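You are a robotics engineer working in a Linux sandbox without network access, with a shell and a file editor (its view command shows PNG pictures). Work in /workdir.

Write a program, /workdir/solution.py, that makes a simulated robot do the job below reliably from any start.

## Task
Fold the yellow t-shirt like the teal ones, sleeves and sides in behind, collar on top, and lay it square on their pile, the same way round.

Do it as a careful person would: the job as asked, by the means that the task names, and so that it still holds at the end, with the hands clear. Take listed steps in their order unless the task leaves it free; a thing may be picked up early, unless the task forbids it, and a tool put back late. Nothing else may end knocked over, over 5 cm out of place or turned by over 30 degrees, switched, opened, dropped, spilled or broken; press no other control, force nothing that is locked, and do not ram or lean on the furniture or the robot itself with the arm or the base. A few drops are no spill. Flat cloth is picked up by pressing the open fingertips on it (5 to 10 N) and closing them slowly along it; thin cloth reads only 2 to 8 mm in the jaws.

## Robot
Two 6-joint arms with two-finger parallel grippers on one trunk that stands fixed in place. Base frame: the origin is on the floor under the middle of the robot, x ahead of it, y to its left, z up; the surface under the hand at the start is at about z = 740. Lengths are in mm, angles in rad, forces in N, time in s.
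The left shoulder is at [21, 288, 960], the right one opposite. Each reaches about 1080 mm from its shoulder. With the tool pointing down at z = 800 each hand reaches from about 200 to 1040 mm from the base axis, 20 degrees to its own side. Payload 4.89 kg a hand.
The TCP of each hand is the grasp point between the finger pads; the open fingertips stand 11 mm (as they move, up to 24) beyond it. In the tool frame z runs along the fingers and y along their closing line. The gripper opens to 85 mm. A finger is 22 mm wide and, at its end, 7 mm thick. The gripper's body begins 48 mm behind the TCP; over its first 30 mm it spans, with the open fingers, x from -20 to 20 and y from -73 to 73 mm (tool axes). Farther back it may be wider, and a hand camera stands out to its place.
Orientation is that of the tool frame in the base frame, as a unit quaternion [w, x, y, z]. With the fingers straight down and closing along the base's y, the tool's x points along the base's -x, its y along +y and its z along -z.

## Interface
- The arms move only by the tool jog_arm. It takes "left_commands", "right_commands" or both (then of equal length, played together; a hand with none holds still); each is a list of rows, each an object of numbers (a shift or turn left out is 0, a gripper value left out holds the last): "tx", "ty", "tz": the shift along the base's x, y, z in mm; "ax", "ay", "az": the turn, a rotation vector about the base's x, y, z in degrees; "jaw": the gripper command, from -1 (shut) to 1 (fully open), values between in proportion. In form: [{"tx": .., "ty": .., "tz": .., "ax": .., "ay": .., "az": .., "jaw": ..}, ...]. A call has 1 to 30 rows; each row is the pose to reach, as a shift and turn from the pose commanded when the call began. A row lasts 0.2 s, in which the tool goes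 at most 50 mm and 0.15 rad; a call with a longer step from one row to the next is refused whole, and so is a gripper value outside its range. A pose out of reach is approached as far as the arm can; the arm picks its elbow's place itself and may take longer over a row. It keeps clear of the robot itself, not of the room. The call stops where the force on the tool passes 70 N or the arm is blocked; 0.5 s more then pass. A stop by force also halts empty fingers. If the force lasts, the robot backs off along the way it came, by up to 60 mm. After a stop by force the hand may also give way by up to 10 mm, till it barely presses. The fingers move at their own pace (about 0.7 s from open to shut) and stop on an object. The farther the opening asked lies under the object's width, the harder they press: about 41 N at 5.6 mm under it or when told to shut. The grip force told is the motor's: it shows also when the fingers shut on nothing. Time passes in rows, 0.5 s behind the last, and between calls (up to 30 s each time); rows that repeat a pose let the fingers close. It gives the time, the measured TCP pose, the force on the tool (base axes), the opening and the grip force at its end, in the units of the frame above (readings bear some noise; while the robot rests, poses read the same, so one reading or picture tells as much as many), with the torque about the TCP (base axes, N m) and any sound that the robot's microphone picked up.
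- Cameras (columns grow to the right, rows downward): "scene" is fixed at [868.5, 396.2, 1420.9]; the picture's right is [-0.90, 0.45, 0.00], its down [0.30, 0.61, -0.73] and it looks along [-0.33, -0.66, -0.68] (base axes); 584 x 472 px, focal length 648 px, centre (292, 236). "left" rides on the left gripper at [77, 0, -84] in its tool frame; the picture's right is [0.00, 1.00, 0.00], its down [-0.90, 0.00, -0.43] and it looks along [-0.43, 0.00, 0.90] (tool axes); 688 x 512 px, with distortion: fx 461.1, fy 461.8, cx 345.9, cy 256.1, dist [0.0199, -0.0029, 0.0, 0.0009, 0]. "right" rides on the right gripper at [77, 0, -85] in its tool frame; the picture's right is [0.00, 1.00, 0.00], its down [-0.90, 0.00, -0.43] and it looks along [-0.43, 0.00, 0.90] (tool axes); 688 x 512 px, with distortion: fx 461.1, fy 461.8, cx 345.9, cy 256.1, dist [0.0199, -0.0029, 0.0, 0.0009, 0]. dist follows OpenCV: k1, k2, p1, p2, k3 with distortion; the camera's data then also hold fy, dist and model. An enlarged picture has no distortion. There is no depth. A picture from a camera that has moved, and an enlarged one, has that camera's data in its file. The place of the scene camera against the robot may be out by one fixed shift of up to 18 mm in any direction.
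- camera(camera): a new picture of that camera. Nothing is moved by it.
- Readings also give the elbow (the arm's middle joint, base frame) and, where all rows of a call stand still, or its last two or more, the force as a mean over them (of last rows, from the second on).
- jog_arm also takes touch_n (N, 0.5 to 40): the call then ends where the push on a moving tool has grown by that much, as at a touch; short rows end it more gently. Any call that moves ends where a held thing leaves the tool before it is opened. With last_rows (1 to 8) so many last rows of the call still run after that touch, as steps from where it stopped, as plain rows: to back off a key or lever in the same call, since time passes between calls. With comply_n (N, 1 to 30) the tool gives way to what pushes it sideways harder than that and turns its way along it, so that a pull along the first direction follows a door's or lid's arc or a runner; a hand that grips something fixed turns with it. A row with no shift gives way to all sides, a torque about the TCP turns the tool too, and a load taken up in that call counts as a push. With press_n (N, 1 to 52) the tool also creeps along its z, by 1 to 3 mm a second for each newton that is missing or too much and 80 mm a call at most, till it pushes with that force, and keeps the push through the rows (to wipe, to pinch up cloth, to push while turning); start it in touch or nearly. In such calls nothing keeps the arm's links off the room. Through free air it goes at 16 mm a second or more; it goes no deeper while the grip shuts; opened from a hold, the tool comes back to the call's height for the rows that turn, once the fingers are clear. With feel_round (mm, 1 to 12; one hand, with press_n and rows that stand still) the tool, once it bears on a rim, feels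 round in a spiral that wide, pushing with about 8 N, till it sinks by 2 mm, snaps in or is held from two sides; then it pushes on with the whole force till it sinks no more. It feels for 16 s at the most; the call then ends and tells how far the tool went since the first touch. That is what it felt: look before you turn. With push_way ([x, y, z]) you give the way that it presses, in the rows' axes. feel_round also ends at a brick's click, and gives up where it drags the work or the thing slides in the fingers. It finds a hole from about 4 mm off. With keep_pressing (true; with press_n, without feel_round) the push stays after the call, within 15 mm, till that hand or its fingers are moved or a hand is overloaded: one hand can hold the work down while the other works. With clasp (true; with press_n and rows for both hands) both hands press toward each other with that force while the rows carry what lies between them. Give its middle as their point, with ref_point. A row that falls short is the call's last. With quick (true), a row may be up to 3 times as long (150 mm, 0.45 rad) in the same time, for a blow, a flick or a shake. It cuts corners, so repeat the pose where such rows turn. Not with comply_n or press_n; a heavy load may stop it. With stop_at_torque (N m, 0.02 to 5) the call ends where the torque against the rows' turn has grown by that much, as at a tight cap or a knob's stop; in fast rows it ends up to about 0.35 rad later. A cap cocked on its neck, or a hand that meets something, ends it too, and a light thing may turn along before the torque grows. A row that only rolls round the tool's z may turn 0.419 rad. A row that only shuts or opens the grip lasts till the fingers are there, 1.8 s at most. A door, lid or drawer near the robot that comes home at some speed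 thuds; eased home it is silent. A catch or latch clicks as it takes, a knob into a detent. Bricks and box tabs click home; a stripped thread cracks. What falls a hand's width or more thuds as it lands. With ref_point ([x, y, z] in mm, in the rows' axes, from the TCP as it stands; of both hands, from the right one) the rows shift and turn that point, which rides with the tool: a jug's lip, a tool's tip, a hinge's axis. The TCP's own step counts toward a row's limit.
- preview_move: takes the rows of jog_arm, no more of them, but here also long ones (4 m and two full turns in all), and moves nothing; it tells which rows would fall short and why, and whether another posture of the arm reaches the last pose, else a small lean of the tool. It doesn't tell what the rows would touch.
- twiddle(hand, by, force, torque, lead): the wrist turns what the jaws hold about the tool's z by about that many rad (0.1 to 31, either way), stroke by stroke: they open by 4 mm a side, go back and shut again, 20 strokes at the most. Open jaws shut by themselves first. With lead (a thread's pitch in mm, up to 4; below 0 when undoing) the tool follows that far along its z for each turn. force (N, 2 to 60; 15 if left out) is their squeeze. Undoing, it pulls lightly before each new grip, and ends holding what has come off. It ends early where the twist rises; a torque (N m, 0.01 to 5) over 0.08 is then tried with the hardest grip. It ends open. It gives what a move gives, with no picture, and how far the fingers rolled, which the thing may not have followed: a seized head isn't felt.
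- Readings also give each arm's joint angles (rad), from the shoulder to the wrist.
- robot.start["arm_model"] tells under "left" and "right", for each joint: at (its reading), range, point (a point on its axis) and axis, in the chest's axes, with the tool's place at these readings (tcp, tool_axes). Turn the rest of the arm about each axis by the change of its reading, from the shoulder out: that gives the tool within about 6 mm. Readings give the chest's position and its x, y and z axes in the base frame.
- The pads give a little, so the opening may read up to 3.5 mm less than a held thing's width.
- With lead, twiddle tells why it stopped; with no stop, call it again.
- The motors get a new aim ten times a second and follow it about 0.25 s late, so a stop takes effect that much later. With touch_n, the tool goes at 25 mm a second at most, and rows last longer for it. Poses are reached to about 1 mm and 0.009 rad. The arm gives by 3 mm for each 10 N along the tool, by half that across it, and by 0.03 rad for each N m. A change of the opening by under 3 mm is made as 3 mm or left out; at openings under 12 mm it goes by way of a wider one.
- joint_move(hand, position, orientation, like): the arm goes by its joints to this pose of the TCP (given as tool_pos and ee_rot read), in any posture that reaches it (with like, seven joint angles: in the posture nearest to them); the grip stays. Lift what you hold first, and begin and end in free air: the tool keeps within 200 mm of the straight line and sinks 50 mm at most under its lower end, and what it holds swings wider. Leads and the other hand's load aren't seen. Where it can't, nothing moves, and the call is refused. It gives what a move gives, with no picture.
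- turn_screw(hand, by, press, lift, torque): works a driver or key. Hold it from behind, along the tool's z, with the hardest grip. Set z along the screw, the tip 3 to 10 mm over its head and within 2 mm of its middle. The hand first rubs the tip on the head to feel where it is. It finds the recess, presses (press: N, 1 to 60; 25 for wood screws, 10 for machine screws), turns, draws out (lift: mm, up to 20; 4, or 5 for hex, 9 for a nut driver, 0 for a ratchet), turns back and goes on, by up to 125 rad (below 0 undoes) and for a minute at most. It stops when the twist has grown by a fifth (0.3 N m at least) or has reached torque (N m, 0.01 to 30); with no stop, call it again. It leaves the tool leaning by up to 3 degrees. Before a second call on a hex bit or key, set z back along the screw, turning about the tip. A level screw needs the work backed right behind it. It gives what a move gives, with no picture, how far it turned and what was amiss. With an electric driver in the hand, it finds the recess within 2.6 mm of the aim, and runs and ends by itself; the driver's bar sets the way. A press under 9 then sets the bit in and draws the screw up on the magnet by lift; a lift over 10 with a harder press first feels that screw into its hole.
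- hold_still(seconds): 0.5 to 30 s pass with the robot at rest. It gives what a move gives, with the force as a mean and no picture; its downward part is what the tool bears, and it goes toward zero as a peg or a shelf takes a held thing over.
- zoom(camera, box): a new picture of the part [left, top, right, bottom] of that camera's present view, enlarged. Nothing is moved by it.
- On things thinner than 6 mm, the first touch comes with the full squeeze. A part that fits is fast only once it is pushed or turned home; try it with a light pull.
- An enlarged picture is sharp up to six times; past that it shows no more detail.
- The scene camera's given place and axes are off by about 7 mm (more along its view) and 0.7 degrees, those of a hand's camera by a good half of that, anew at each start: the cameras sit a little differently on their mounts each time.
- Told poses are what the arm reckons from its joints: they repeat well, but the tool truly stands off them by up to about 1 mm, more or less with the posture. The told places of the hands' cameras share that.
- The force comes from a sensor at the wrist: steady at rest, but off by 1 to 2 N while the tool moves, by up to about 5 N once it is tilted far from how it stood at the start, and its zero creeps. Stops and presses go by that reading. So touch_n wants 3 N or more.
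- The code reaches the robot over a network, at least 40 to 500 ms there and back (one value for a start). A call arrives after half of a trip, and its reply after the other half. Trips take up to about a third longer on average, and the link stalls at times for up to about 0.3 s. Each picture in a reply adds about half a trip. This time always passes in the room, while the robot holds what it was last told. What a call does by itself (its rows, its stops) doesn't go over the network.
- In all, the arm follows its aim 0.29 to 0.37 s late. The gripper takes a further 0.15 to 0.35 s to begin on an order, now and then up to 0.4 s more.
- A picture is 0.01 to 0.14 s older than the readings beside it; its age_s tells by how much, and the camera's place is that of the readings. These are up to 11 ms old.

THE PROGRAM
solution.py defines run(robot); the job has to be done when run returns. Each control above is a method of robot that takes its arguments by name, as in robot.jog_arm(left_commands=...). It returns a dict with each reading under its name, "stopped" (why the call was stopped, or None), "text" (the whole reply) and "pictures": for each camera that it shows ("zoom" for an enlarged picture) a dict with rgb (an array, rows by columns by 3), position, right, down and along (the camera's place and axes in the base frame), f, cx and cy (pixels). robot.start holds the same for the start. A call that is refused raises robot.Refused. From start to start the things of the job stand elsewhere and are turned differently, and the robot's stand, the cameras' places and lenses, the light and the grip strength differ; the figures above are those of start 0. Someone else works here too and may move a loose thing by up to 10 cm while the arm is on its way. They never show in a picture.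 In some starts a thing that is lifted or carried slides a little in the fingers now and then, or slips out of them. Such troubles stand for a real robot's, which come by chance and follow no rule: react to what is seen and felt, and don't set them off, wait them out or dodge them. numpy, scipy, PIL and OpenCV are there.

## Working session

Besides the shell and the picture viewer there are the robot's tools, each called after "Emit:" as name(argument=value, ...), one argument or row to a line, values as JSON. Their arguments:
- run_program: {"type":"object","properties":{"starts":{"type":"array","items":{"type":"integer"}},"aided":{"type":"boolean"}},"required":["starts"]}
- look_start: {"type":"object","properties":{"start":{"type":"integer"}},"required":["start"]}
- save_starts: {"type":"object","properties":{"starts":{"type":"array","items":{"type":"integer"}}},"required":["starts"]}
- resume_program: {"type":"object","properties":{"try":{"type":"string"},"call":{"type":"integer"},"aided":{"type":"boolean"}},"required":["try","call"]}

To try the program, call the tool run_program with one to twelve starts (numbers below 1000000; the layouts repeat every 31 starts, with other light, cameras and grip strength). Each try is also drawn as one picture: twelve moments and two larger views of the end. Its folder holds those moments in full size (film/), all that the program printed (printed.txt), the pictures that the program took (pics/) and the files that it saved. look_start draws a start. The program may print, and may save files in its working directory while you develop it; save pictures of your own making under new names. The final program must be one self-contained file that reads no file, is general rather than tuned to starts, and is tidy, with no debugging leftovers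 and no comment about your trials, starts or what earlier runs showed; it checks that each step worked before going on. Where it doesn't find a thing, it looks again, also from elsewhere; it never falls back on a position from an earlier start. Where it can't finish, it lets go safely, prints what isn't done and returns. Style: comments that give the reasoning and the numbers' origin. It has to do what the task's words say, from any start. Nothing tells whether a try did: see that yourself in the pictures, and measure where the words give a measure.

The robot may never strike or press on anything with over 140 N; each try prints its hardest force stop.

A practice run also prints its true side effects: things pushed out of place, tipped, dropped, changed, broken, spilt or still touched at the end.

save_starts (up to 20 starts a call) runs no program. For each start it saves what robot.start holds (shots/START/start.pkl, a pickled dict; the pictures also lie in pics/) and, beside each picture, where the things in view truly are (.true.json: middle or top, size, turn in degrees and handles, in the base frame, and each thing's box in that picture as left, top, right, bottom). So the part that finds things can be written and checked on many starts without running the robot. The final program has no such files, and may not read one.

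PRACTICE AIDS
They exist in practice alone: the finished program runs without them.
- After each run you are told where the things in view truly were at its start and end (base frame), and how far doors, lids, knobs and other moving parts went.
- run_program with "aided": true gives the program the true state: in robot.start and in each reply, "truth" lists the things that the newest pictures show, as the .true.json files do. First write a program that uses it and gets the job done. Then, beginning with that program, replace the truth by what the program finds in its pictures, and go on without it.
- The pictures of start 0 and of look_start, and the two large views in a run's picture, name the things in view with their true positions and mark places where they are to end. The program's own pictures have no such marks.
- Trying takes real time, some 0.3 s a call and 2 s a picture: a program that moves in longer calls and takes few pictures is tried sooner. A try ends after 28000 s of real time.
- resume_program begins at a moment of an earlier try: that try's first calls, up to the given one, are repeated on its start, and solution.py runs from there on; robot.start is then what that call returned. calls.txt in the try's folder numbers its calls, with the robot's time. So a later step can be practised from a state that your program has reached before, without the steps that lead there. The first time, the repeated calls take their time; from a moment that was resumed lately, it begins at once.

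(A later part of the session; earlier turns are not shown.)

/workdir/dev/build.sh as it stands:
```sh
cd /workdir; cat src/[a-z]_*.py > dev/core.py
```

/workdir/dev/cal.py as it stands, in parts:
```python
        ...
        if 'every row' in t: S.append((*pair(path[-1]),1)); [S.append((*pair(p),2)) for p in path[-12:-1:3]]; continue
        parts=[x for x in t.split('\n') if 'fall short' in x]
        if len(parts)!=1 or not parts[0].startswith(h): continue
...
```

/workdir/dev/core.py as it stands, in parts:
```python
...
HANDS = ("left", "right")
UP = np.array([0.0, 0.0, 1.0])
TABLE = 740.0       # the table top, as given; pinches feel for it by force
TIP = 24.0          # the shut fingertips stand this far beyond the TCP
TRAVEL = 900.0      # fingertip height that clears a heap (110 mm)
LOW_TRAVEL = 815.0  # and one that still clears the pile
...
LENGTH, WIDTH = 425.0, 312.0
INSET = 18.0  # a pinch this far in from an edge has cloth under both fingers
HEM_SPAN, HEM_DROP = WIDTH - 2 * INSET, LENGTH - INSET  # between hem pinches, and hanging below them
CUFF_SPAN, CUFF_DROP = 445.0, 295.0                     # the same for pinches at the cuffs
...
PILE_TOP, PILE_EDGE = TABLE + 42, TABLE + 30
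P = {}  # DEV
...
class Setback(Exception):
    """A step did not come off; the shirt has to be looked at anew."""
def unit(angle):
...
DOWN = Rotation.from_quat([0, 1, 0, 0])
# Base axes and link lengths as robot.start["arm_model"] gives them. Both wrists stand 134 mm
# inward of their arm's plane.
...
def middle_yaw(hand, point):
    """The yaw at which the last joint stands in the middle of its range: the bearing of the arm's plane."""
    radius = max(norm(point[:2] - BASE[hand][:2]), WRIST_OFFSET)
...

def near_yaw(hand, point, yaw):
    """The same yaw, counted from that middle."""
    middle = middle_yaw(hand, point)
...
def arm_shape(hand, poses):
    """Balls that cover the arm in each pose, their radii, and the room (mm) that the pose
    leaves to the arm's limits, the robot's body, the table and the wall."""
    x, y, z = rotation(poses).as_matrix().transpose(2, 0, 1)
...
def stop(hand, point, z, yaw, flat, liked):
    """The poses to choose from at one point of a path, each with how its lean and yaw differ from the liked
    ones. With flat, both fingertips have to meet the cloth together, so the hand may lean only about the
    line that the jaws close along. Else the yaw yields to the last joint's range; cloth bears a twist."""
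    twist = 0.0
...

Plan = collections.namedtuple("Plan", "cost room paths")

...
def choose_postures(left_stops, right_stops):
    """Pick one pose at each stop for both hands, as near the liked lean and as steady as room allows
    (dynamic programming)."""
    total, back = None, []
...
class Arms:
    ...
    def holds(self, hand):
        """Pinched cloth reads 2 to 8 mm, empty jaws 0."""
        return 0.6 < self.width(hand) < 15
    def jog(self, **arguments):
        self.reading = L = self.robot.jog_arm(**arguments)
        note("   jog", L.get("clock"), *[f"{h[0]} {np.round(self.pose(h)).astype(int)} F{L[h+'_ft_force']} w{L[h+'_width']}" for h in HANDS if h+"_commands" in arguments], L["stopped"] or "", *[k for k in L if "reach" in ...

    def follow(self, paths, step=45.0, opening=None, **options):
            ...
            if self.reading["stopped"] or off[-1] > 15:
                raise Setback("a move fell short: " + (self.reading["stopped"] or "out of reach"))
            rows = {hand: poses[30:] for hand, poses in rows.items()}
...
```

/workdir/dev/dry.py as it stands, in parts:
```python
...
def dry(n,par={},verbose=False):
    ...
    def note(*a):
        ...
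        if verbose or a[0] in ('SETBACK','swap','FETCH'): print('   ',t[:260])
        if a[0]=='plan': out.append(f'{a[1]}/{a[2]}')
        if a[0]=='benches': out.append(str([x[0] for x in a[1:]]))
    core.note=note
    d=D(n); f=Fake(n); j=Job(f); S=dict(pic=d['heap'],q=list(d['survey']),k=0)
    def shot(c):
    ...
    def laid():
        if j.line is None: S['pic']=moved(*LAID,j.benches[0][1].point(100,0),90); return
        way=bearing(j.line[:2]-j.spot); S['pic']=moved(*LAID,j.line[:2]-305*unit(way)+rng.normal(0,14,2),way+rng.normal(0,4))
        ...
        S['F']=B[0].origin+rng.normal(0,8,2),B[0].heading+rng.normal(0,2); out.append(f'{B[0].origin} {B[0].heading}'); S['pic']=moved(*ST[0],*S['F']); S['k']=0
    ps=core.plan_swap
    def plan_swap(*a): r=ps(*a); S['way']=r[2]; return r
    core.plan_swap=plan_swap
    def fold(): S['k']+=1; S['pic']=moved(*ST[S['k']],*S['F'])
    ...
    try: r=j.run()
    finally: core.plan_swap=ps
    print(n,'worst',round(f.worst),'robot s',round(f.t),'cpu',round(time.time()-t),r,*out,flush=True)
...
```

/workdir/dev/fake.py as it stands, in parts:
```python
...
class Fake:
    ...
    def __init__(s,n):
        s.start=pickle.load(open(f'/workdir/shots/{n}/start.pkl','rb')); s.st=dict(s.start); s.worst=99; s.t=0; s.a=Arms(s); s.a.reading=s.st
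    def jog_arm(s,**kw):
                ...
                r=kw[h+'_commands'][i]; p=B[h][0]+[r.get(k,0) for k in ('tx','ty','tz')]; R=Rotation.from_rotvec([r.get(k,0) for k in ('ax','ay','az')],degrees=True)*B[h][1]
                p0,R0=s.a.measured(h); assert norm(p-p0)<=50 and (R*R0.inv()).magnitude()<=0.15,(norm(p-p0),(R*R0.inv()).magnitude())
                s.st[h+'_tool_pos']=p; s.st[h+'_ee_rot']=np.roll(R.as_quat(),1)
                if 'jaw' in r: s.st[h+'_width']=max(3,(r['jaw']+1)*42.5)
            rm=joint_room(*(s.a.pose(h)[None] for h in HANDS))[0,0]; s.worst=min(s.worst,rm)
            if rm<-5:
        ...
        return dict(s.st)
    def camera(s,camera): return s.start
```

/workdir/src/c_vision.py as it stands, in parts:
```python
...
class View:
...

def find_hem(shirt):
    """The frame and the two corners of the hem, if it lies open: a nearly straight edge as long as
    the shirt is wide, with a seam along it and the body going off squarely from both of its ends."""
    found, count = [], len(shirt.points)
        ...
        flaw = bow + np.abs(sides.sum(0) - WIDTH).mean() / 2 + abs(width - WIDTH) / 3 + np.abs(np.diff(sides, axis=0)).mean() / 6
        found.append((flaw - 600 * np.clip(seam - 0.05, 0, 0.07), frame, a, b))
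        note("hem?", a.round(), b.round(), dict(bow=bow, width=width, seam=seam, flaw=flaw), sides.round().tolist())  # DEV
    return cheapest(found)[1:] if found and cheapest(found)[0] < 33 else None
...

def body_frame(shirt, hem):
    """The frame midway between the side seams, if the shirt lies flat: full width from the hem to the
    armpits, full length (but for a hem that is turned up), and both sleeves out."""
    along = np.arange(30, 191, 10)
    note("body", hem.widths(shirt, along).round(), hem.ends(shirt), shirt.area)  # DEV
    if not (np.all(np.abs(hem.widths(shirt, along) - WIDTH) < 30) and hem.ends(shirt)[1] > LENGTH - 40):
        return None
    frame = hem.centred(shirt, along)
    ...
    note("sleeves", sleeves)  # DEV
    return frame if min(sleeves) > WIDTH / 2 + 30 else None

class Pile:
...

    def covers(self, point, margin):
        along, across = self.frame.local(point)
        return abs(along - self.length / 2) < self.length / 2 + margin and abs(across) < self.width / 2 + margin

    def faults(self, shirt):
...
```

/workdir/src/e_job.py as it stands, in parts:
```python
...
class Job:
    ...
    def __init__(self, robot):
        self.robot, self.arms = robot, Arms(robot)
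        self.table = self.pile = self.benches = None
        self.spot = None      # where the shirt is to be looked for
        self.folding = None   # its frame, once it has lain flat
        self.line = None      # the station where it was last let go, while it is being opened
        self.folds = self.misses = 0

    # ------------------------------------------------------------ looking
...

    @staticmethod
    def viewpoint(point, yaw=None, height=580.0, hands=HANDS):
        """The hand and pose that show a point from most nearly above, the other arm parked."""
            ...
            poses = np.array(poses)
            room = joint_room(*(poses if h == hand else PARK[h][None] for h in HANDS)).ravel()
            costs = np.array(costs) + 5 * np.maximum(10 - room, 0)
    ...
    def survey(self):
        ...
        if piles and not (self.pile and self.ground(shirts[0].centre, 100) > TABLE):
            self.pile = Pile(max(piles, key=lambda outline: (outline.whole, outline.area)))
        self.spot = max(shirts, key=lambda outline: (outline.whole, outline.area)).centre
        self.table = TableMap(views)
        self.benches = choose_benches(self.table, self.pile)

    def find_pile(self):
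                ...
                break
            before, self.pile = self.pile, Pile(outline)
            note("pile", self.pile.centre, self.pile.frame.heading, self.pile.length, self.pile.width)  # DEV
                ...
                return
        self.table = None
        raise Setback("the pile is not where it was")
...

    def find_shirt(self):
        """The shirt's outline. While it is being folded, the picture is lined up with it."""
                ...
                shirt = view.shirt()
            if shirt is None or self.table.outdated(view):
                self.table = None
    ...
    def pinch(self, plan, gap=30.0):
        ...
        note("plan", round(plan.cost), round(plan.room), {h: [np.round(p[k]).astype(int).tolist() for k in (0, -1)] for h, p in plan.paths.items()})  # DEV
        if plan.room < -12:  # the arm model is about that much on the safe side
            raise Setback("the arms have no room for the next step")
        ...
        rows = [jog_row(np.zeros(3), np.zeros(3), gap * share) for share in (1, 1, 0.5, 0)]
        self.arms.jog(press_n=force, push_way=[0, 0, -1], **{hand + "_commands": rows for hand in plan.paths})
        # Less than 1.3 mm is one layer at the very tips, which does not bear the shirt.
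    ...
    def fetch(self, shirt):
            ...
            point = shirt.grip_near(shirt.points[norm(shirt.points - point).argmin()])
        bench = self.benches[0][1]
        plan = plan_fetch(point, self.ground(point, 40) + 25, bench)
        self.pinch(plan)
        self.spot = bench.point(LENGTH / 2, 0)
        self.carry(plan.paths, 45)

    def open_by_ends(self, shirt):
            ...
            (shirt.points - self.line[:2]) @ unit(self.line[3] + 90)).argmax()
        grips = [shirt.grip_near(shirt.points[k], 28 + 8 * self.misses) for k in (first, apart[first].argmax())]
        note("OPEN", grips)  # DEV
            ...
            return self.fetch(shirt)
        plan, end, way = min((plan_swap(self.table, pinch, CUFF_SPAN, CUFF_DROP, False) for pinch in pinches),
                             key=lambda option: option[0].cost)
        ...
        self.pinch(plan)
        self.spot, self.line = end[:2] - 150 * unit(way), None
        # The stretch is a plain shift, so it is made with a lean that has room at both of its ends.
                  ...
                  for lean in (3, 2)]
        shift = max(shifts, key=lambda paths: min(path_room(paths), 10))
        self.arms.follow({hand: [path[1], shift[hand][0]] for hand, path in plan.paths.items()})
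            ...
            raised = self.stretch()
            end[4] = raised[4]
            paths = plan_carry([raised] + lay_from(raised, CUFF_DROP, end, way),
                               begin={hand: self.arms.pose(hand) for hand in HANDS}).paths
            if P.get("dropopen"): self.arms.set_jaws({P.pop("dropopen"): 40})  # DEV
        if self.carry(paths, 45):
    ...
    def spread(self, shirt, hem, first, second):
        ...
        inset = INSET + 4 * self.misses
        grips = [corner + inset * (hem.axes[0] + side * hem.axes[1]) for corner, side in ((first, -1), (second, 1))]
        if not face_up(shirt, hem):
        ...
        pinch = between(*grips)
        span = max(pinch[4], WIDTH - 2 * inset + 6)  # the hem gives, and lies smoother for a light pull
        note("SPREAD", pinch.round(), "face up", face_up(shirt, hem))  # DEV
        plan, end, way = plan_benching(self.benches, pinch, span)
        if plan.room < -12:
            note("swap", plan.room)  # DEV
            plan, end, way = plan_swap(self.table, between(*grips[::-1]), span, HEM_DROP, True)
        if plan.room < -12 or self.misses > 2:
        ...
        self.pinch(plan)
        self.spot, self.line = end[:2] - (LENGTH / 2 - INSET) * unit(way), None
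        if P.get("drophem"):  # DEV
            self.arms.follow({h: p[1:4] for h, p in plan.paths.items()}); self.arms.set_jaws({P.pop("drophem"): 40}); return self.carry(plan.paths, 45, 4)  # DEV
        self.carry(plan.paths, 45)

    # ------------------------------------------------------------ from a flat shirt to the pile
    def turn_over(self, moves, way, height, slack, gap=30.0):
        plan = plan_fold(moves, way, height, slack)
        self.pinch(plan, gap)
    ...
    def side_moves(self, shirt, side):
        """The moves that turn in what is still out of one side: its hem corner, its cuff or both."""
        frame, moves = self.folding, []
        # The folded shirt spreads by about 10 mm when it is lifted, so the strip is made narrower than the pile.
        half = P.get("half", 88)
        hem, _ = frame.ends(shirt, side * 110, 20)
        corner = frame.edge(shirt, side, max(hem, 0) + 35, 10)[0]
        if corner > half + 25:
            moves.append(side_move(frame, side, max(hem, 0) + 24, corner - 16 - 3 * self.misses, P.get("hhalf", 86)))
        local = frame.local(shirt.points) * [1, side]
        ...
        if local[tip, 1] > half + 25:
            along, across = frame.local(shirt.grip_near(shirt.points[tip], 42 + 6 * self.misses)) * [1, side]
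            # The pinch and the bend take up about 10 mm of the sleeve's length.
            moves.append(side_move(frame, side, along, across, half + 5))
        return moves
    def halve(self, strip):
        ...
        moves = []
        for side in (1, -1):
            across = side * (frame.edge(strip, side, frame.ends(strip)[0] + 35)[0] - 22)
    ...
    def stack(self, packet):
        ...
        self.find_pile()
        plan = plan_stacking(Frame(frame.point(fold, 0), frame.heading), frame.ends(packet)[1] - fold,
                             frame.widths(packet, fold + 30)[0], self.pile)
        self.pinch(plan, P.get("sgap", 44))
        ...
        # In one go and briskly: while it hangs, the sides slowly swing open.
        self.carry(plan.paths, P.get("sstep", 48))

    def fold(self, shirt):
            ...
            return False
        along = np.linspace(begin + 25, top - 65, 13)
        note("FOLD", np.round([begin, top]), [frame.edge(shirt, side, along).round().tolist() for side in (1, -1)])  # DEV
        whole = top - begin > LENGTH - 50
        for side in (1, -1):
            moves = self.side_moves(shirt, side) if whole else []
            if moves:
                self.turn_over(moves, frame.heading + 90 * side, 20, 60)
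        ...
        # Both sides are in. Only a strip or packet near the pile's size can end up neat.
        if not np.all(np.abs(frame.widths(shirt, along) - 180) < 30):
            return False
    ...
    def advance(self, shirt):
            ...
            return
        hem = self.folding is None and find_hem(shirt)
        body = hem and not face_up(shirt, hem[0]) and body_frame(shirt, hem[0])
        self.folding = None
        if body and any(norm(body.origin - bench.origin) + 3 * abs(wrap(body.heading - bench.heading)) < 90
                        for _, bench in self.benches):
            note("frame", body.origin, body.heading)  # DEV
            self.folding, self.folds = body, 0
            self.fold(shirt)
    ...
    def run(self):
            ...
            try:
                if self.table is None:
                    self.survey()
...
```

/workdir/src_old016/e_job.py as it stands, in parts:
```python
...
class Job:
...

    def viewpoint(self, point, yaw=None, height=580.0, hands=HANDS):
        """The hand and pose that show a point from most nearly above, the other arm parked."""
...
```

```bash
cd /workdir; cp -r src src_old020; cat > src/b_arms.py <<'E'
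# ---------------------------------------------------------------- arm model
# A pose is [x, y, z, yaw, lean x, lean y]: the place of the shut fingertips, the turn about
# the vertical (the jaws close across that bearing, the camera trails it) and the lean of the
# fingers from straight down, as an angle along the way they point.

LIFT = np.array([0, 0, 1.0, 0, 0, 0])
DOWN = Rotation.from_quat([0, 1, 0, 0])
# Base axes and link lengths as robot.start["arm_model"] gives them. Both wrists stand 134 mm
# inward of their arm's plane, and the last joint turns by 175 degrees either way.
BASE = {"left": np.array([60.0, 420.0, 960.0]), "right": np.array([60.0, -420.0, 960.0])}
INWARD = {"left": -1.0, "right": 1.0}
UPPER_ARM, FOREARM, WRIST_OFFSET, WRIST_LINK, WRIST_TO_TCP = 425.0, 392.0, 134.0, 100.0, 242.0
MOST_ROLL = 170.0
PARK = {"left": np.array([490.0, 600, 1030, 20, 0, 0]), "right": np.array([490.0, -600, 1030, -20, 0, 0])}


def rotation(pose):
    pose = np.asarray(pose, float)
    zero = np.zeros(pose.shape[:-1])
    lean = Rotation.from_rotvec(np.stack([pose[..., 5], -pose[..., 4], zero], -1), degrees=True)
    return lean * Rotation.from_rotvec(np.stack([zero, zero, pose[..., 3]], -1), degrees=True) * DOWN


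def tcp(pose):
    return pose[..., :3] - TIP * rotation(pose).apply(UP)


def arm_bearing(hand, point):
    return bearing(np.asarray(point)[:2] - BASE[hand][:2])


def middle_yaw(hand, point):
    """The yaw at which the last joint stands in the middle of its range: the bearing of the arm's plane."""
    radius = max(norm(point[:2] - BASE[hand][:2]), WRIST_OFFSET)
    return arm_bearing(hand, point) - INWARD[hand] * np.degrees(np.arcsin(WRIST_OFFSET / radius))


def near_yaw(hand, point, yaw):
    """The same yaw, counted from that middle."""
    middle = middle_yaw(hand, point)
    return middle + wrap(yaw - middle)


def arm_shape(hand, poses):
    """Balls that cover the arm in each pose, their radii, and the room (mm) that the pose
    leaves to the arm's limits, the robot's body, the table and the wall."""
    x, y, z = rotation(poses).as_matrix().transpose(2, 0, 1)
    base, tip = BASE[hand], poses[:, :3]
    wrist = tip - (TIP + WRIST_TO_TCP) * z
    out = wrist - base
    radius = np.maximum(norm(out[:, :2]), WRIST_OFFSET + 1)
    swing = np.arctan2(out[:, 1], out[:, 0]) - INWARD[hand] * np.arcsin(WRIST_OFFSET / radius)
    ahead = np.stack([np.cos(swing), np.sin(swing), 0 * swing], 1)
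    across = np.cross(UP, ahead)
    side = INWARD[hand] * across
    link = np.cross(z, across)
    link /= norm(link)[:, None] + 1e-9
    knuckle = wrist - WRIST_LINK * link
    forward, rise = ((knuckle - base) * ahead).sum(1), knuckle[:, 2] - base[2]
    span = np.hypot(forward, rise)
    lift = np.arctan2(rise, forward) + np.arccos(
        np.clip((UPPER_ARM ** 2 + span ** 2 - FOREARM ** 2) / (2 * UPPER_ARM * span), -1, 1))
    upward = np.cos(lift)[:, None] * ahead + np.sin(lift)[:, None] * UP
    column, shoulder, elbow = np.tile(base, (len(poses), 1)), base + 144 * side, base + UPPER_ARM * upward
    # (from, to, radius, balls); the radii are a little over what preview_move lets pass.
    parts = [(column - 160 * UP, column + 20 * UP, 72, 4), (shoulder, shoulder + 53 * upward, 78, 2),
             (shoulder + 106 * upward, elbow + 144 * side, 58, 7), (elbow + 177 * side, elbow - 25 * side, 80, 4),
             (elbow, knuckle - 127 * side, 46, 9), (knuckle - 132 * side, knuckle - 27 * side, 64, 4),
             (knuckle - 30 * link, wrist, 43, 5), (wrist - 58 * z, tip - 100 * z, 43, 7),
             (tip - 84 * z - 35 * y, tip - 84 * z + 35 * y, 25, 3),
             (tip - 120 * z - 30 * x, tip - 120 * z + 85 * x, 22, 5), (tip - 50 * z, tip - 15 * z, 18, 2)]
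    balls = np.concatenate([np.linspace(a, b, n, axis=1) for a, b, _, n in parts], 1)
    radii = np.concatenate([np.full(n, float(r)) for _, _, r, n in parts])
    root, moving, hand_end = slice(0, 13), slice(13, -2), slice(30, None)
    own = (norm(balls[:, root, None] - balls[:, None, hand_end]) - radii[root, None] - radii[hand_end]).min((1, 2))
    # The beam that carries the arms ends at x = 160 and z = 798.
    beam = (norm(np.maximum(balls[:, hand_end, ::2] - [160, 798], 0)) - radii[hand_end]).min(1)
    table = (balls[:, moving, 2] - radii[moving]).min(1) - TABLE
    # The table is 790 mm deep and may begin 190 mm ahead, with a wall behind it.
    wall = np.maximum(960, tip[:, 0] + 125) - (balls[:, :, 0] + radii).max(1)
    roll = poses[:, 3] - np.degrees(swing)
    roll += wrap(np.degrees(np.arctan2(-(link * y).sum(1), -(link * x).sum(1))) - roll)
    room = np.min([UPPER_ARM + FOREARM - span - 8, span - 190, radius - 190, own - 10, beam - 13, table - 10, wall,
                   3 * (MOST_ROLL - np.abs(roll))], 0)
    return balls, radii, room


ANY_LEAN = np.array([[0, 0]] + [size * unit(way) for size in (14, 28, 42, 56) for way in range(0, 360, 45)])


def stop(hand, point, z, yaw, flat, liked):
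    """The poses to choose from at one point of a path, each with how its lean and yaw differ from the liked
    ones. With flat, both fingertips have to meet the cloth together, so the hand may lean only about the
    line that the jaws close along. Else the yaw yields to the last joint's range; cloth bears a twist."""
    twist = 0.0
    if flat:
        leans = liked + np.outer([0, 8, -8, 16, -16, 24, -24, 32, -32, 40, -40], unit(yaw))
    else:
        leans = np.vstack([np.outer([1, 0.75, 0.5], liked), ANY_LEAN])
        turned = yaw - middle_yaw(hand, point)
        twist = np.clip(turned, 12 - MOST_ROLL, MOST_ROLL - 12) - turned
    return np.c_[np.tile([point[0], point[1], z, yaw + twist], (len(leans), 1)), leans, leans - liked,
                 np.full(len(leans), twist)]


def fixed(pose):
    return np.r_[pose, 0, 0, 0][None]


Plan = collections.namedtuple("Plan", "cost room paths")
LEAST_ROOM = -12.0  # the arm model is about that much on the safe side


def cheapest(options):
    return min(options, key=lambda option: option[0])


class Space:
    """The room that the arms have to their limits, to each other and to the pile."""

    def __init__(self):
        self.pile = None
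        self.wanted = 15.0  # room worth leaning the hand for; it grows if the robot ever falls short

    def arm(self, hand, poses):
        balls, radii, room = arm_shape(hand, poses)
        if self.pile:
            # Nothing stops the robot at the pile, so each mm counts threefold there.
            beyond = np.dstack([self.pile.beyond(balls[..., :2]) - 12, balls[..., 2] - PILE_TOP])
            room = np.minimum(room, 3 * (norm(np.maximum(beyond, 0)) - radii).min(1))
        return balls, radii, room

    def pair(self, left_poses, right_poses):
        """Room for every pairing of a left and a right pose."""
        (a, radii, room_a), (b, _, room_b) = self.arm("left", left_poses), self.arm("right", right_poses)
        a, b = a.reshape(-1, 3).astype(np.float32), b.reshape(-1, 3).astype(np.float32)
        apart = np.sqrt(np.maximum((a * a).sum(1)[:, None] + (b * b).sum(1) - 2 * a @ b.T, 0))
        apart = apart.reshape(len(left_poses), len(radii), len(right_poses), len(radii))
        gap = ((apart - radii.astype(np.float32)).min(3) - radii[:, None]).min(1)
        return np.minimum(gap, np.minimum(room_a[:, None], room_b))

    def along(self, paths):
        """The least room on the straight pieces of two paths of equal length."""
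        (a, radii, room_a), (b, _, room_b) = (self.arm(hand, np.concatenate(
            np.linspace(paths[hand][:-1] or paths[hand], paths[hand][1:] or paths[hand], 7))) for hand in HANDS)
        return float(min((norm(a[:, :, None] - b[:, None]) - radii[:, None] - radii).min(), room_a.min(), room_b.min()))

    def postures(self, left_stops, right_stops):
        """Pick one pose at each stop for both hands, as near the liked lean and as steady as room allows
        (dynamic programming)."""
        total, back = None, []
        for k, (left, right) in enumerate(zip(left_stops, right_stops)):
            room = self.pair(left, right)
            cost = (norm(left[:, 6:])[:, None] + norm(right[:, 6:])) * 0.4
            cost += 1.5 * np.maximum(self.wanted - room, 0) + 20 * np.maximum(-room, 0)
            if k:
                change = [norm(now[:, None, 6:] - before[k - 1][:, 6:])
                          for now, before in ((left, left_stops), (right, right_stops))]
                change = [size * (0.1 + size / 80) for size in change]
                by_left = change[0][:, :, None] + total
                by_right = by_left.min(1)[:, None, :] + change[1]
                back.append((by_left.argmin(1), by_right.argmin(2)))
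                cost += by_right.min(2)
            total = cost
        picks = [np.unravel_index(total.argmin(), total.shape)]
        for from_left, from_right in back[::-1]:
            i, j = picks[0]
            picks.insert(0, (from_left[i, from_right[i, j]], from_right[i, j]))
        paths = {"left": [s[i, :6] for s, (i, _) in zip(left_stops, picks)],
                 "right": [s[j, :6] for s, (_, j) in zip(right_stops, picks)]}
        room = self.along(paths)
        return Plan(float(total.min()) + 10 * max(-room, 0), room, paths)


# ---------------------------------------------------------------- motion

def jog_row(shift, turn, opening=None):
    row = dict(zip(("tx", "ty", "tz", "ax", "ay", "az"), map(float, np.r_[shift, turn])))
    if opening is not None:
        row["jaw"] = float(np.clip(opening / 42.5 - 1, -1, 1))
    return row


def commands(poses, opening=None):
    """The arguments of a call that takes each hand from the first of its poses through the others."""
    return {hand + "_commands": [
        jog_row(tcp(pose) - tcp(first), (rotation(pose) * rotation(first).inv()).as_rotvec(degrees=True), opening)
        for pose in others] for hand, (first, *others) in poses.items()}


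class Arms:
    def __init__(self, robot, space):
        self.robot, self.space, self.reading = robot, space, robot.start

    def measured(self, hand):
        w, x, y, z = self.reading[hand + "_ee_rot"]
        return np.array(self.reading[hand + "_tool_pos"], float), Rotation.from_quat([x, y, z, w])

    def pose(self, hand):
        place, turn = self.measured(hand)
        fingers = turn.apply(UP)
        lean = np.degrees(np.arccos(np.clip(-fingers[2], -1, 1))) * unit(bearing(fingers))
        upright = rotation([0, 0, 0, 0, *lean]) * DOWN.inv()
        yaw = bearing((upright.inv() * turn).apply([-1, 0, 0]))
        # The first and the last joint tell which of the yaws that look alike the wrist stands at.
        joints = np.degrees(self.reading[hand + "_joint angles"])
        wound = joints[-1] - joints[0]
        return np.r_[place + TIP * fingers, wound + wrap(yaw - wound), lean]

    def poses(self):
        return {hand: self.pose(hand) for hand in HANDS}

    def width(self, hand):
        return self.reading[hand + "_width"]

    def holds(self, hand):
        """Pinched cloth reads 2 to 8 mm, empty jaws 0."""
        return 0.6 < self.width(hand) < 15

    def jog(self, **arguments):
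        self.reading = L = self.robot.jog_arm(**arguments)
        note("   jog", L.get("clock"), *[f"{h[0]} {np.round(self.pose(h)).astype(int)} F{L[h+'_ft_force']} w{L[h+'_width']}" for h in HANDS if h+"_commands" in arguments], L["stopped"] or "", *[(k, L[k]) for k in L if "reach" in k or "sound" in k])  # DEV

    def subdivide(self, paths, step):
        """Poses from the present ones through the paths, step mm apart at the most (one step, or one for each
        piece). A row may go 50 mm and turn 8.6 degrees, so a degree counts 6 mm."""
        rows = {hand: [self.pose(hand)] for hand in paths}
        for poses, length in zip(zip(*paths.values()), np.resize(step, max(map(len, paths.values())))):
            count = 1
            for hand, pose in zip(paths, poses):
                last = rows[hand][-1]
                turn = np.hypot(pose[3] - last[3], norm(pose[4:] - last[4:]))
                count = max(count, np.ceil(max(norm(tcp(pose) - tcp(last)), 6.3 * turn) / length))
            for hand, pose in zip(paths, poses):
                rows[hand] += list(np.linspace(rows[hand][-1], pose, int(count) + 1)[1:])
        return rows

    def follow(self, paths, step=46.0, opening=None, **options):
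        """Move the hands together through their poses."""
        rows = self.subdivide(paths, step)
        if np.max(step) > 50:
            options["quick"] = True
        while max(map(len, rows.values())) > 1:
            sent = {hand: np.array(poses[:31]) for hand, poses in rows.items()}
            held = [hand for hand in paths if self.holds(hand)]
            self.jog(**commands(sent, opening), **options)
            off = np.max([norm(poses[:, :3] - self.pose(hand)[:3]) for hand, poses in sent.items()], 0)
            if self.reading["stopped"] and "touch_n" in options:
                return
            if self.reading["stopped"] and not all(map(self.holds, held)):
                # The cloth left a hand. The path ends over free table, so it is still the way to put it down.
                return self.follow({hand: poses[min(off.argmin() + 1, len(poses) - 1):] for hand, poses in rows.items()})
            if self.reading["stopped"] or off[-1] > 15:
                self.space.wanted = min(self.space.wanted + 10, 45)
                raise Setback("a move fell short: " + (self.reading["stopped"] or "out of reach"))
            rows = {hand: poses[30:] for hand, poses in rows.items()}

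    def passes(self, paths):
        """Whether the robot finds the paths in reach. It takes long rows for that, but only 30."""
        rows = self.subdivide(paths, 250)
        try:
            text = self.robot.preview_move(**commands(rows))["text"]
        except self.robot.Refused as refusal:
            note("preview refused", refusal)  # DEV
            return False
        if "fall short" in text: note("preview", text)  # DEV
        return "fall short" not in text

    def take_best(self, ways, opening=None):
        """Follow the first of the ways (for both hands) that has room and that the robot finds in reach."""
        now = self.poses()
        rooms = [self.space.along({hand: [now[hand]] + way[hand] for hand in HANDS}) for way in ways]
        order = sorted(range(len(ways)), key=lambda k: -min(rooms[k], 9) // 3)
        passing = (k for k in order if rooms[k] > min(max(rooms), 0) - 25 and self.passes(ways[k]))
        pick = next(passing, order[0])
        if pick or rooms[pick] < 3: note("way", pick, round(rooms[pick]))  # DEV
        self.follow(ways[pick], opening=opening)

    def set_jaws(self, openings):
        self.jog(**{hand + "_commands": [jog_row(np.zeros(3), np.zeros(3), opening)] for hand, opening in openings.items()})

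    def withdraw(self, hands):
        """Draw the fingers back out of the cloth: along their length where there is room, else more steeply."""
        ways = []
        for height, share in itertools.product((60, 25), (1, 0.5, 0, -0.5)):
            goal = self.poses()
            for hand in hands:
                goal[hand][:3] += at(-45 * share * rotation(goal[hand]).apply(UP), height)
            ways.append({hand: [goal[hand]] for hand in HANDS})
        self.take_best(ways)

    def travel(self, goals, opening):
        """Bring the empty hands to poses, over the things on the table; a hand without one is parked.
        Where they are in each other's way, they go one by one, by way of their parking places,
        or rise and sink slantwise from their own sides."""
        now, goal = self.poses(), {**PARK, **goals}
        ways = [[]] if all(norm(now[hand][:2] - goal[hand][:2]) < 40 for hand in HANDS) else []
        for slant, height in itertools.product((0, 0.2), (TRAVEL, LOW_TRAVEL)):
            start, end = ({hand: np.r_[pose[:2] + slant * (PARK[hand] - pose)[:2], max(pose[2], height), pose[3:]]
                           for hand, pose in poses.items()} for poses in (now, goal))
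            ways.append([start, end])
            for hand, other in (HANDS, HANDS[::-1]):
                ways.append([start, {hand: end[hand], other: start[other]}, end])
                ways.append([start, {hand: start[hand], other: PARK[other]}, {hand: end[hand], other: PARK[other]}, end])
            ways.append([start, PARK, end])
        self.take_best([{hand: [poses[hand] for poses in way + [goal]] for hand in HANDS} for way in ways], opening)

E
cat > src/d_plan.py <<'E'
# ---------------------------------------------------------------- paths with cloth
# A track is one hand's way: a point, a height, a turn and a liked lean for each stop.
# A two-handed carry is a list of stations [x, y, z, line, span, trail]: the middle between the
# fingertips, the bearing from the right hand to the left (90 is side by side), their distance,
# and how far the fingers should lean toward the left of that line.

SIDE = {"left": 1.0, "right": -1.0}
UPRIGHT = np.zeros(2)


def station(middle, z, line, span, trail=0.0):
    return np.r_[middle[:2], z, 90.0 + wrap(line - 90.0), span, trail]


def between(left, right, z=TABLE):
    return station((left + right) / 2, z, bearing(left - right), norm((left - right)[:2]))


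def hand_point(place, hand):
    return place[:2] + SIDE[hand] * place[4] / 2 * unit(place[3])


def hem_station(frame, turn=-90, span=HEM_SPAN):
    """The pinches on a hem. With the usual turn, the right hand has the corner left of the heading."""
    return station(frame.point(INSET, 0), TABLE, frame.heading + turn, span)


def square_to(line, slack=0):
    """Yaws at which the jaws close at right angles to a line, and up to slack degrees off that, each
    with a cost: cloth that was pinched askew is laid down twisted."""
    thirds = range(-3, 4) if slack else [0]
    return [(line + slack * k / 3 + turn, 10 * k * k) for k in thirds for turn in (0, 180)]


def arc(start, end, way, height, count):
    """The track that turns a point of the cloth over like a page and lets go at a height. It is lower than
    a half circle, so that it does not drag the rest. Coming down, the fingers lean back along the cloth
    (the bearing way), so that the pinched bit is laid down and not left standing."""
    radius = norm(end - start) / 2
    return [(start + (1 - np.cos(t)) / 2 * (end - start), TABLE + 0.82 * radius * np.sin(t) + height * t / np.pi,
             0, 42 * max(-np.cos(t), 0) ** 0.5 * unit(way)) for t in np.linspace(0, np.pi, count)]


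def side_move(frame, side, along, across, half):
    """The start and end of a point that is mirrored in a fold at half from the shirt's middle."""
    return frame.point(along, side * across), frame.point(along, side * (2 * half - across))


def lay_from(raised, drop, end, way, lean=0.0):
    """Stations that bring cloth, hanging drop mm long, into line while it is clear of the pile, and
    lay it down at 45 degrees along the bearing way, to finish at the station end."""
    hang = station(end[:2] - (drop + 60) * unit(way), raised[2], *end[3:5])
    trail = -lean * unit(way) @ unit(end[3] + 90)
    slope = [(drop * k, drop * k * 0.88 + 3 * (1 - k), trail * max(0, 0.7 - k)) for k in (1, 0.8, 0.6, 0.4, 0.2)]
    return list(np.linspace(raised, hang, 2 + int(abs(hang[3] - raised[3]) / 30))) + [
        station(end[:2] - back * unit(way), TABLE + height, *end[3:5], tilt)
        for back, height, tilt in [(drop + 50, drop + 20, 0)] + slope + [(25, 26, trail), (0, 14, trail)]]


def hang_and_lay(pinch, drop, end, way, lean=0.0):
    """Stations that lift cloth till it hangs, spread it (from the third station to the fourth) and lay it down."""
    rise = pinch + [0, 0, 0.45 * drop, 0, 0, 0]
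    raised = station(0.7 * pinch[:2] + 0.3 * (end[:2] - (drop + 60) * unit(way)), TABLE + drop + 70,
                     0.75 * pinch[3] + 0.25 * end[3], pinch[4])
    return [pinch, rise, raised] + lay_from(np.r_[raised[:4], end[4], 0], drop, end, way, lean)


def strain(hand, points):
    """A quick guess at how awkward points on the table are: a hand stands upright from
    400 to 860 mm from its arm's base."""
    distance = norm(points - BASE[hand][:2])
    return np.maximum(distance - 860, 0) ** 2 / 200 + np.maximum(400 - distance, 0) ** 2 / 200


class Sites:
    """Candidate places for the shirt on the table: the middle of its hem and the bearing of its collar."""

    def __init__(self, table, headings):
        x, y, heading = np.meshgrid(np.arange(300, 1001, 20), np.arange(-700, 601, 20), headings)
        self.table, self.hem, self.heading = table, np.c_[x.ravel(), y.ravel()].astype(float), heading.ravel()

    def point(self, along, across):
        up = unit(self.heading)
        return self.hem + (along * up + across * left_of(up)).T

    def crowding(self, outline, wanted):
        """Cost of an outline (one half of it, as along and across) coming nearer than wanted to anything."""
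        rim = np.concatenate([np.linspace(a, b, 4) for a, b in zip(outline, outline[1:])])
        margin = np.min([self.table.margin(self.point(s, sign * v)) for s, v in rim for sign in (1, 0, -1)], 0)
        return np.maximum(wanted - margin, 0) ** 2 / 20 + 25 * np.maximum(-margin, 0)

    def best(self, cost, count, apart):
        """The cheapest places that differ from each other (a degree counts 3 mm), each as its cost and its frame."""
        picks = []
        for _ in range(count):
            k = cost.argmin()
            picks.append((cost[k], Frame(self.hem[k], self.heading[k])))
            cost = np.where(norm(self.hem - self.hem[k]) + 3 * np.abs(self.heading - self.heading[k]) > apart, cost, np.inf)
        return picks


class Planner:
    """Plans for the hands with cloth, and the places on the table to carry them out."""

    def __init__(self, space, table):
        self.space, self.table = space, table
        self.benches = self.choose_benches()

    def yaw_options(self, hand, track, yaws):
        """The cost and the stops of a track that begins with a pinch, for the two best of its yaws."""
        options = []
        for yaw, askew in yaws:
            yaw = near_yaw(hand, track[0][0], yaw)
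            stops = [stop(hand, point, z, yaw + turn, k == 0, liked) for k, (point, z, turn, liked) in enumerate(track)]
            poses = np.concatenate(stops)
            costs = 0.4 * norm(poses[:, 6:]) + 5 * np.maximum(15 - self.space.arm(hand, poses)[2], 0)
            costs = np.minimum.reduceat(costs, np.cumsum([0] + [len(s) for s in stops[:-1]]))
            options.append((askew + costs[0] + costs.sum(), askew, stops))
        options.sort(key=lambda option: option[0])
        # The runner-up has the camera on the other side, which may be what leaves room for the other hand.
        other = next(o for o in options if abs(wrap(o[2][0][0, 3] - options[0][2][0][0, 3])) > 90)
        return [options[0][1:], other[1:]]

    def tracks(self, tracks, yaws=None, begin=None):
        """Postures for hands that start with a pinch at one of the yaws, or in the poses begin.
        A hand without a track is parked."""
        options = {hand: [(0, [fixed(PARK[hand])] * max(map(len, tracks.values())))] for hand in HANDS}
        for hand, track in tracks.items():
            # Cloth that is to come down at the pile is let go above it.
            track = track[:1] + [(point, max(z, PILE_TOP + 20) if self.space.pile.covers(point, 35) else z, *rest)
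                                 for point, z, *rest in track[1:]]
            if begin is None:
                options[hand] = self.yaw_options(hand, track, yaws)
            else:
                options[hand] = [(0, [fixed(begin[hand])] + [stop(hand, point, z, begin[hand][3] + turn, False, liked)
                                                             for point, z, turn, liked in track[1:]])]
        plans = []
        for (left_cost, left), (right_cost, right) in itertools.product(*options.values()):
            cost, room, paths = self.space.postures(left, right)
            plans.append(Plan(cost + left_cost + right_cost, room, {hand: paths[hand] for hand in tracks}))
        return cheapest(plans)

    def carry(self, stations, yaws=None, begin=None):
        """The hands turn with their line, so that the cloth is not wrung."""
        return self.tracks({hand: [(hand_point(s, hand), s[2], s[3] - stations[0][3], s[5] * unit(s[3] + 90))
                                   for s in stations] for hand in HANDS}, yaws, begin)

    def fold(self, moves, way, height, slack, count=9):
        """Turn one point over, or two together; each move is a start and an end."""
        plans = []
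        for hands in itertools.permutations(HANDS, len(moves)):
            tracks = {hand: arc(start, end, way, height, count) for hand, (start, end) in zip(hands, moves)}
            if len(moves) == 1 or abs(wrap(bearing(tracks["left"][0][0] - tracks["right"][0][0]) - 90)) < 130:
                plans.append(self.tracks(tracks, square_to(way + 90, slack)))
        return cheapest(plans)

    def stacking(self, frame, length, width):
        """Lift the packet by its fold, which lies at the origin of frame, and lay it on the pile, collar end
        first. The hands leave in the direction of its collar and arrive from that of the pile's, so it turns over."""
        pile, inset, span = self.space.pile, P.get("below", 16), width - 2 * P.get("inside", 22)
        drop = length - inset

        def over_pile(back, height, trail=0.0):
            along = (pile.length - length) / 2 + inset + back + P.get("shift", 3)
            return station(pile.frame.point(along, 0), PILE_TOP + height, pile.frame.heading + 90, span, -trail)

        def over_packet(along, height, trail=0.0):
            return station(frame.point(inset + along, 0), TABLE + height, frame.heading - 90, span, trail)

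        # Leaning toward the collar, the lower finger gets under the rounded fold and takes all its layers.
        tilt, trail = P.get("tilt", 20), P.get("trail", 30)
        lift = [over_packet(0, 17, tilt), over_packet(0.15 * drop, 0.45 * drop, tilt / 2),
                over_packet(P.get("peel", 0.25) * drop, drop + 5)]
        carry = np.linspace(lift[-1], over_pile(drop + 28, drop + 15), 4)[1:]
        carry[:2, 2] = PILE_TOP + drop + 25
        lay = [over_pile(drop - 5, drop - 25), over_pile(0.6 * drop, 0.62 * drop, trail / 2),
               over_pile(0.25 * drop, 0.3 * drop + 12, trail), over_pile(0, P.get("h3", 22), trail)]
        return self.carry([*lift, *carry, *lay], square_to(lift[0][3]))

    def fetch(self, point, z):
        """With one hand, lift the shirt clear by a point and trail it out slantwise across the bench."""
        plans, bench = [], self.benches[0][1]
        for hand in HANDS:
            start, end = bench.point(360, SIDE[hand] * 170), bench.point(20, -SIDE[hand] * 120)
            track = [(point, z), (point, z + 220), ((point + start) / 2, TABLE + 540), (start, TABLE + 500),
                     ((start + end) / 2, TABLE + 230), (end, TABLE + 18)]
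            plans.append(self.tracks({hand: [(*place, 0, UPRIGHT) for place in track]}, square_to(arm_bearing(hand, point), 75)))
        return cheapest(plans)

    def folding_effort(self, frame):
        """What it costs the arms to fold a shirt that lies in this frame and to bring it to the pile."""
        plans = [self.fold([side_move(frame, side, 24, 140, 88), side_move(frame, side, 315, 215, 93)],
                           frame.heading + 90 * side, 20, 60, 5) for side in (1, -1)]
        plans.append(self.fold([(frame.point(INSET, v), frame.point(LENGTH - 40, v)) for v in (65, -65)],
                               frame.heading + 180, 26, 30, 5))
        plans.append(self.stacking(Frame(frame.point(LENGTH - 220, 0), frame.heading), 220, 175))
        note("effort", frame.origin, frame.heading, [(round(p.cost), round(p.room)) for p in plans])  # DEV
        return sum(plan.cost for plan in plans)

    def choose_benches(self):
        """A few good places to lay the shirt for folding, each as its cost and its frame. It is to lie face down
        with the collar toward the robot: turning it over then brings the collar to the far side, as on the pile."""
        sites = Sites(self.table, np.arange(90, 271, 10))
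        cost = sites.crowding([(0, 0), (0, 160), (250, 165), (LENGTH - 30, 170), (LENGTH + 10, 70), (LENGTH + 10, 0)], 45)
        cost += sites.crowding([(260, 215), (330, 240), (385, 175)], 30)
        for hand in HANDS:
            cost += strain(hand, sites.point(INSET, -SIDE[hand] * HEM_SPAN / 2))
            cost += strain(hand, sites.point(LENGTH - 40, -SIDE[hand] * 65))
        for side in (1, -1):
            corner, cuff = sites.point(24, side * 140), sites.point(315, side * 215)
            cost += np.minimum(strain("left", corner) + strain("right", cuff), strain("left", cuff) + strain("right", corner))
        rated = []
        for guess, frame in sites.best(cost + 0.6 * np.abs(sites.heading - 180), 12, 80):
            if not rated or guess < cheapest(rated)[0] + 20:
                rated.append((guess + 0.5 * self.folding_effort(frame), frame))
        note("benches", *[(round(c), f.origin, f.heading) for c, f in sorted(rated, key=lambda entry: entry[0])[:4]])  # DEV
        return sorted(rated, key=lambda entry: entry[0])[:4]

    def benching(self, pinch, span):
        """The plan, the end station and the way of the best laying by the hem on one of the benches."""
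        options = []
        for cost, bench in self.benches:
            end, way = hem_station(bench, span=span), bench.heading + 180
            if not options or cost < cheapest(options)[0]:
                plan = self.carry(hang_and_lay(pinch, HEM_DROP, end, way, P.get("laytrail", 20)), square_to(pinch[3], 30))
                options.append((cost + 0.5 * plan.cost, plan, end, way))
        return cheapest(options)[1:]

    def swap_ends(self, pinch, span, drop, by_hem):
        """Where to lay the shirt so that its hem runs toward the robot and either hand can take either corner,
        which leaves free which side is down afterward. Gives a few costs, end stations and ways of laying."""
        sites = Sites(self.table, np.r_[np.arange(-140, -39, 10), np.arange(40, 141, 10)])
        cost = sites.crowding([(-15, 0), (-15, 160), (150, 160)], 45)
        cost += sites.crowding([(150, 160), (drop - 40, 165), (drop + 30, CUFF_SPAN / 2), (drop + 30, 0)], 15)
        cost += sum(strain(hand, sites.point(INSET, side * HEM_SPAN / 2)) for hand in HANDS for side in (1, -1))
        bisector = np.mean([np.degrees(np.arctan2(*(sites.hem - BASE[hand][:2]).T[::-1])) for hand in HANDS], 0)
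        cost += (np.abs(wrap(sites.heading - bisector)) - 90) ** 2 / 20
        first, last = (drop + 50, INSET) if by_hem else (-40, drop + 10)
        ends = []
        for turn in (90, -90):
            line = 90 + wrap(sites.heading + turn - 90)
            extra = np.maximum(np.abs(line - 90) - 110, 0) * 20 + np.abs(line - pinch[3]) * 0.05
            for hand, along in itertools.product(HANDS, (first, last)):
                extra += 0.3 * strain(hand, sites.point(along, SIDE[hand] * np.sign(turn) * span / 2))
            for guess, frame in sites.best(cost + extra, 8, 55):
                for grip in (hem_station(frame, 90), hem_station(frame, -90)):
                    guess += self.carry([grip], square_to(grip[3])).cost
                ends.append((guess, station(frame.point(last, 0), TABLE, frame.heading + turn, span), frame.heading + 180 * by_hem))
        return sorted(ends, key=lambda entry: entry[0])[:4]

    def swap(self, pinch, span, drop, by_hem):
        """The plan, the end station and the way of the best such laying."""
        options = []
        for guess, end, way in self.swap_ends(pinch, span, drop, by_hem):
            plan = self.carry(hang_and_lay(pinch, drop, end, way), square_to(pinch[3], 30 if by_hem else 75))
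            options.append((guess + 0.3 * plan.cost, plan, end, way))
        return cheapest(options)[1:]

E
python - <<'E'
p='/workdir/src/c_vision.py'; s=open(p).read()
def R(a,b):
    global s
    assert a in s,a
    s=s.replace(a,b)
R('''def find_hem(shirt):
    """The frame and the two corners of the hem, if it lies open: a nearly straight edge as long as
    the shirt is wide, with a seam along it and the body going off squarely from both of its ends."""''','''def find_hem(shirt, laid=None):
    """The frame and the two corners of the hem, if it lies open: a nearly straight edge as long as
    the shirt is wide, with a seam along it and the body going off squarely from both of its ends.
    If the shirt was just laid down by its hem, at the point laid, that counts in place of the seam."""''')
R('''        found.append((flaw - 600 * np.clip(seam - 0.05, 0, 0.07), frame, a, b))
''','''        known = laid is not None and norm(frame.origin - laid) < 60
        found.append((flaw - 600 * (0.07 if known else np.clip(seam - 0.05, 0, 0.07)), frame, a, b))
''')
R('''def body_frame(shirt, hem):
    """The frame midway between the side seams, if the shirt lies flat: full width from the hem to the
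    armpits, full length (but for a hem that is turned up), and both sleeves out."""
    along = np.arange(30, 191, 10)
''','''def body_frame(shirt, hem, tolerance):
    """The frame midway between the side seams, if the shirt lies flat: full width from the hem to the
    armpits, full length (but for a hem that is turned up), and both shoulders out."""
    along = np.arange(30, 191, 10)
    widths = hem.widths(shirt, along)
''')
R('''    if not (np.all(np.abs(hem.widths(shirt, along) - WIDTH) < 30) and hem.ends(shirt)[1] > LENGTH - 40):
''','''    if not (np.all(np.abs(widths - WIDTH) < 20 + tolerance) and widths.mean() > WIDTH - tolerance
            and np.ptp(hem.ends(shirt)) > LENGTH - 25 - tolerance):
''')
R("return frame if min(sleeves) > WIDTH / 2 + 30 else None","return frame if np.min(sleeves) > WIDTH / 2 + 20 - tolerance else None")
R('''    def covers(self, point, margin):
        along, across = self.frame.local(point)
        return abs(along - self.length / 2) < self.length / 2 + margin and abs(across) < self.width / 2 + margin
''','''    def beyond(self, points):
        """How far points lie beyond the pile's ends and beyond its sides."""
        return np.abs(self.frame.local(points) - [self.length / 2, 0]) - [self.length / 2, self.width / 2]

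    def covers(self, point, margin):
        return norm(np.maximum(self.beyond(point), 0)) < margin
''')
open(p,'w').write(s)

p='/workdir/src/e_job.py'; s=open(p).read()
R('''        self.robot, self.arms = robot, Arms(robot)
        self.table = self.pile = self.benches = None
''','''        self.robot, self.space = robot, Space()
        self.arms = Arms(robot, self.space)
        self.planner = None
''')
R('''        self.folds = self.misses = 0
''','''        self.laid = None      # the point where its hem was last let go, while it is being spread
        self.lays = self.folds = self.misses = 0

    @property
    def pile(self):
        return self.space.pile
''')
R('''    @staticmethod
    def viewpoint(point,''','''    def viewpoint(self, point,''')
R("room = joint_room(*(","room = self.space.pair(*(")
R("self.pile = Pile(max(piles","self.space.pile = Pile(max(piles")
R('''        self.table = TableMap(views)
        self.benches = choose_benches(self.table, self.pile)
''','''        self.planner = Planner(self.space, TableMap(views))
''')
R("before, self.pile = self.pile, Pile(outline)","before, self.space.pile = self.pile, Pile(outline)")
s=s.replace("self.table = None","self.planner = None").replace("self.table is None","self.planner is None").replace("self.table.outdated","self.planner.table.outdated")
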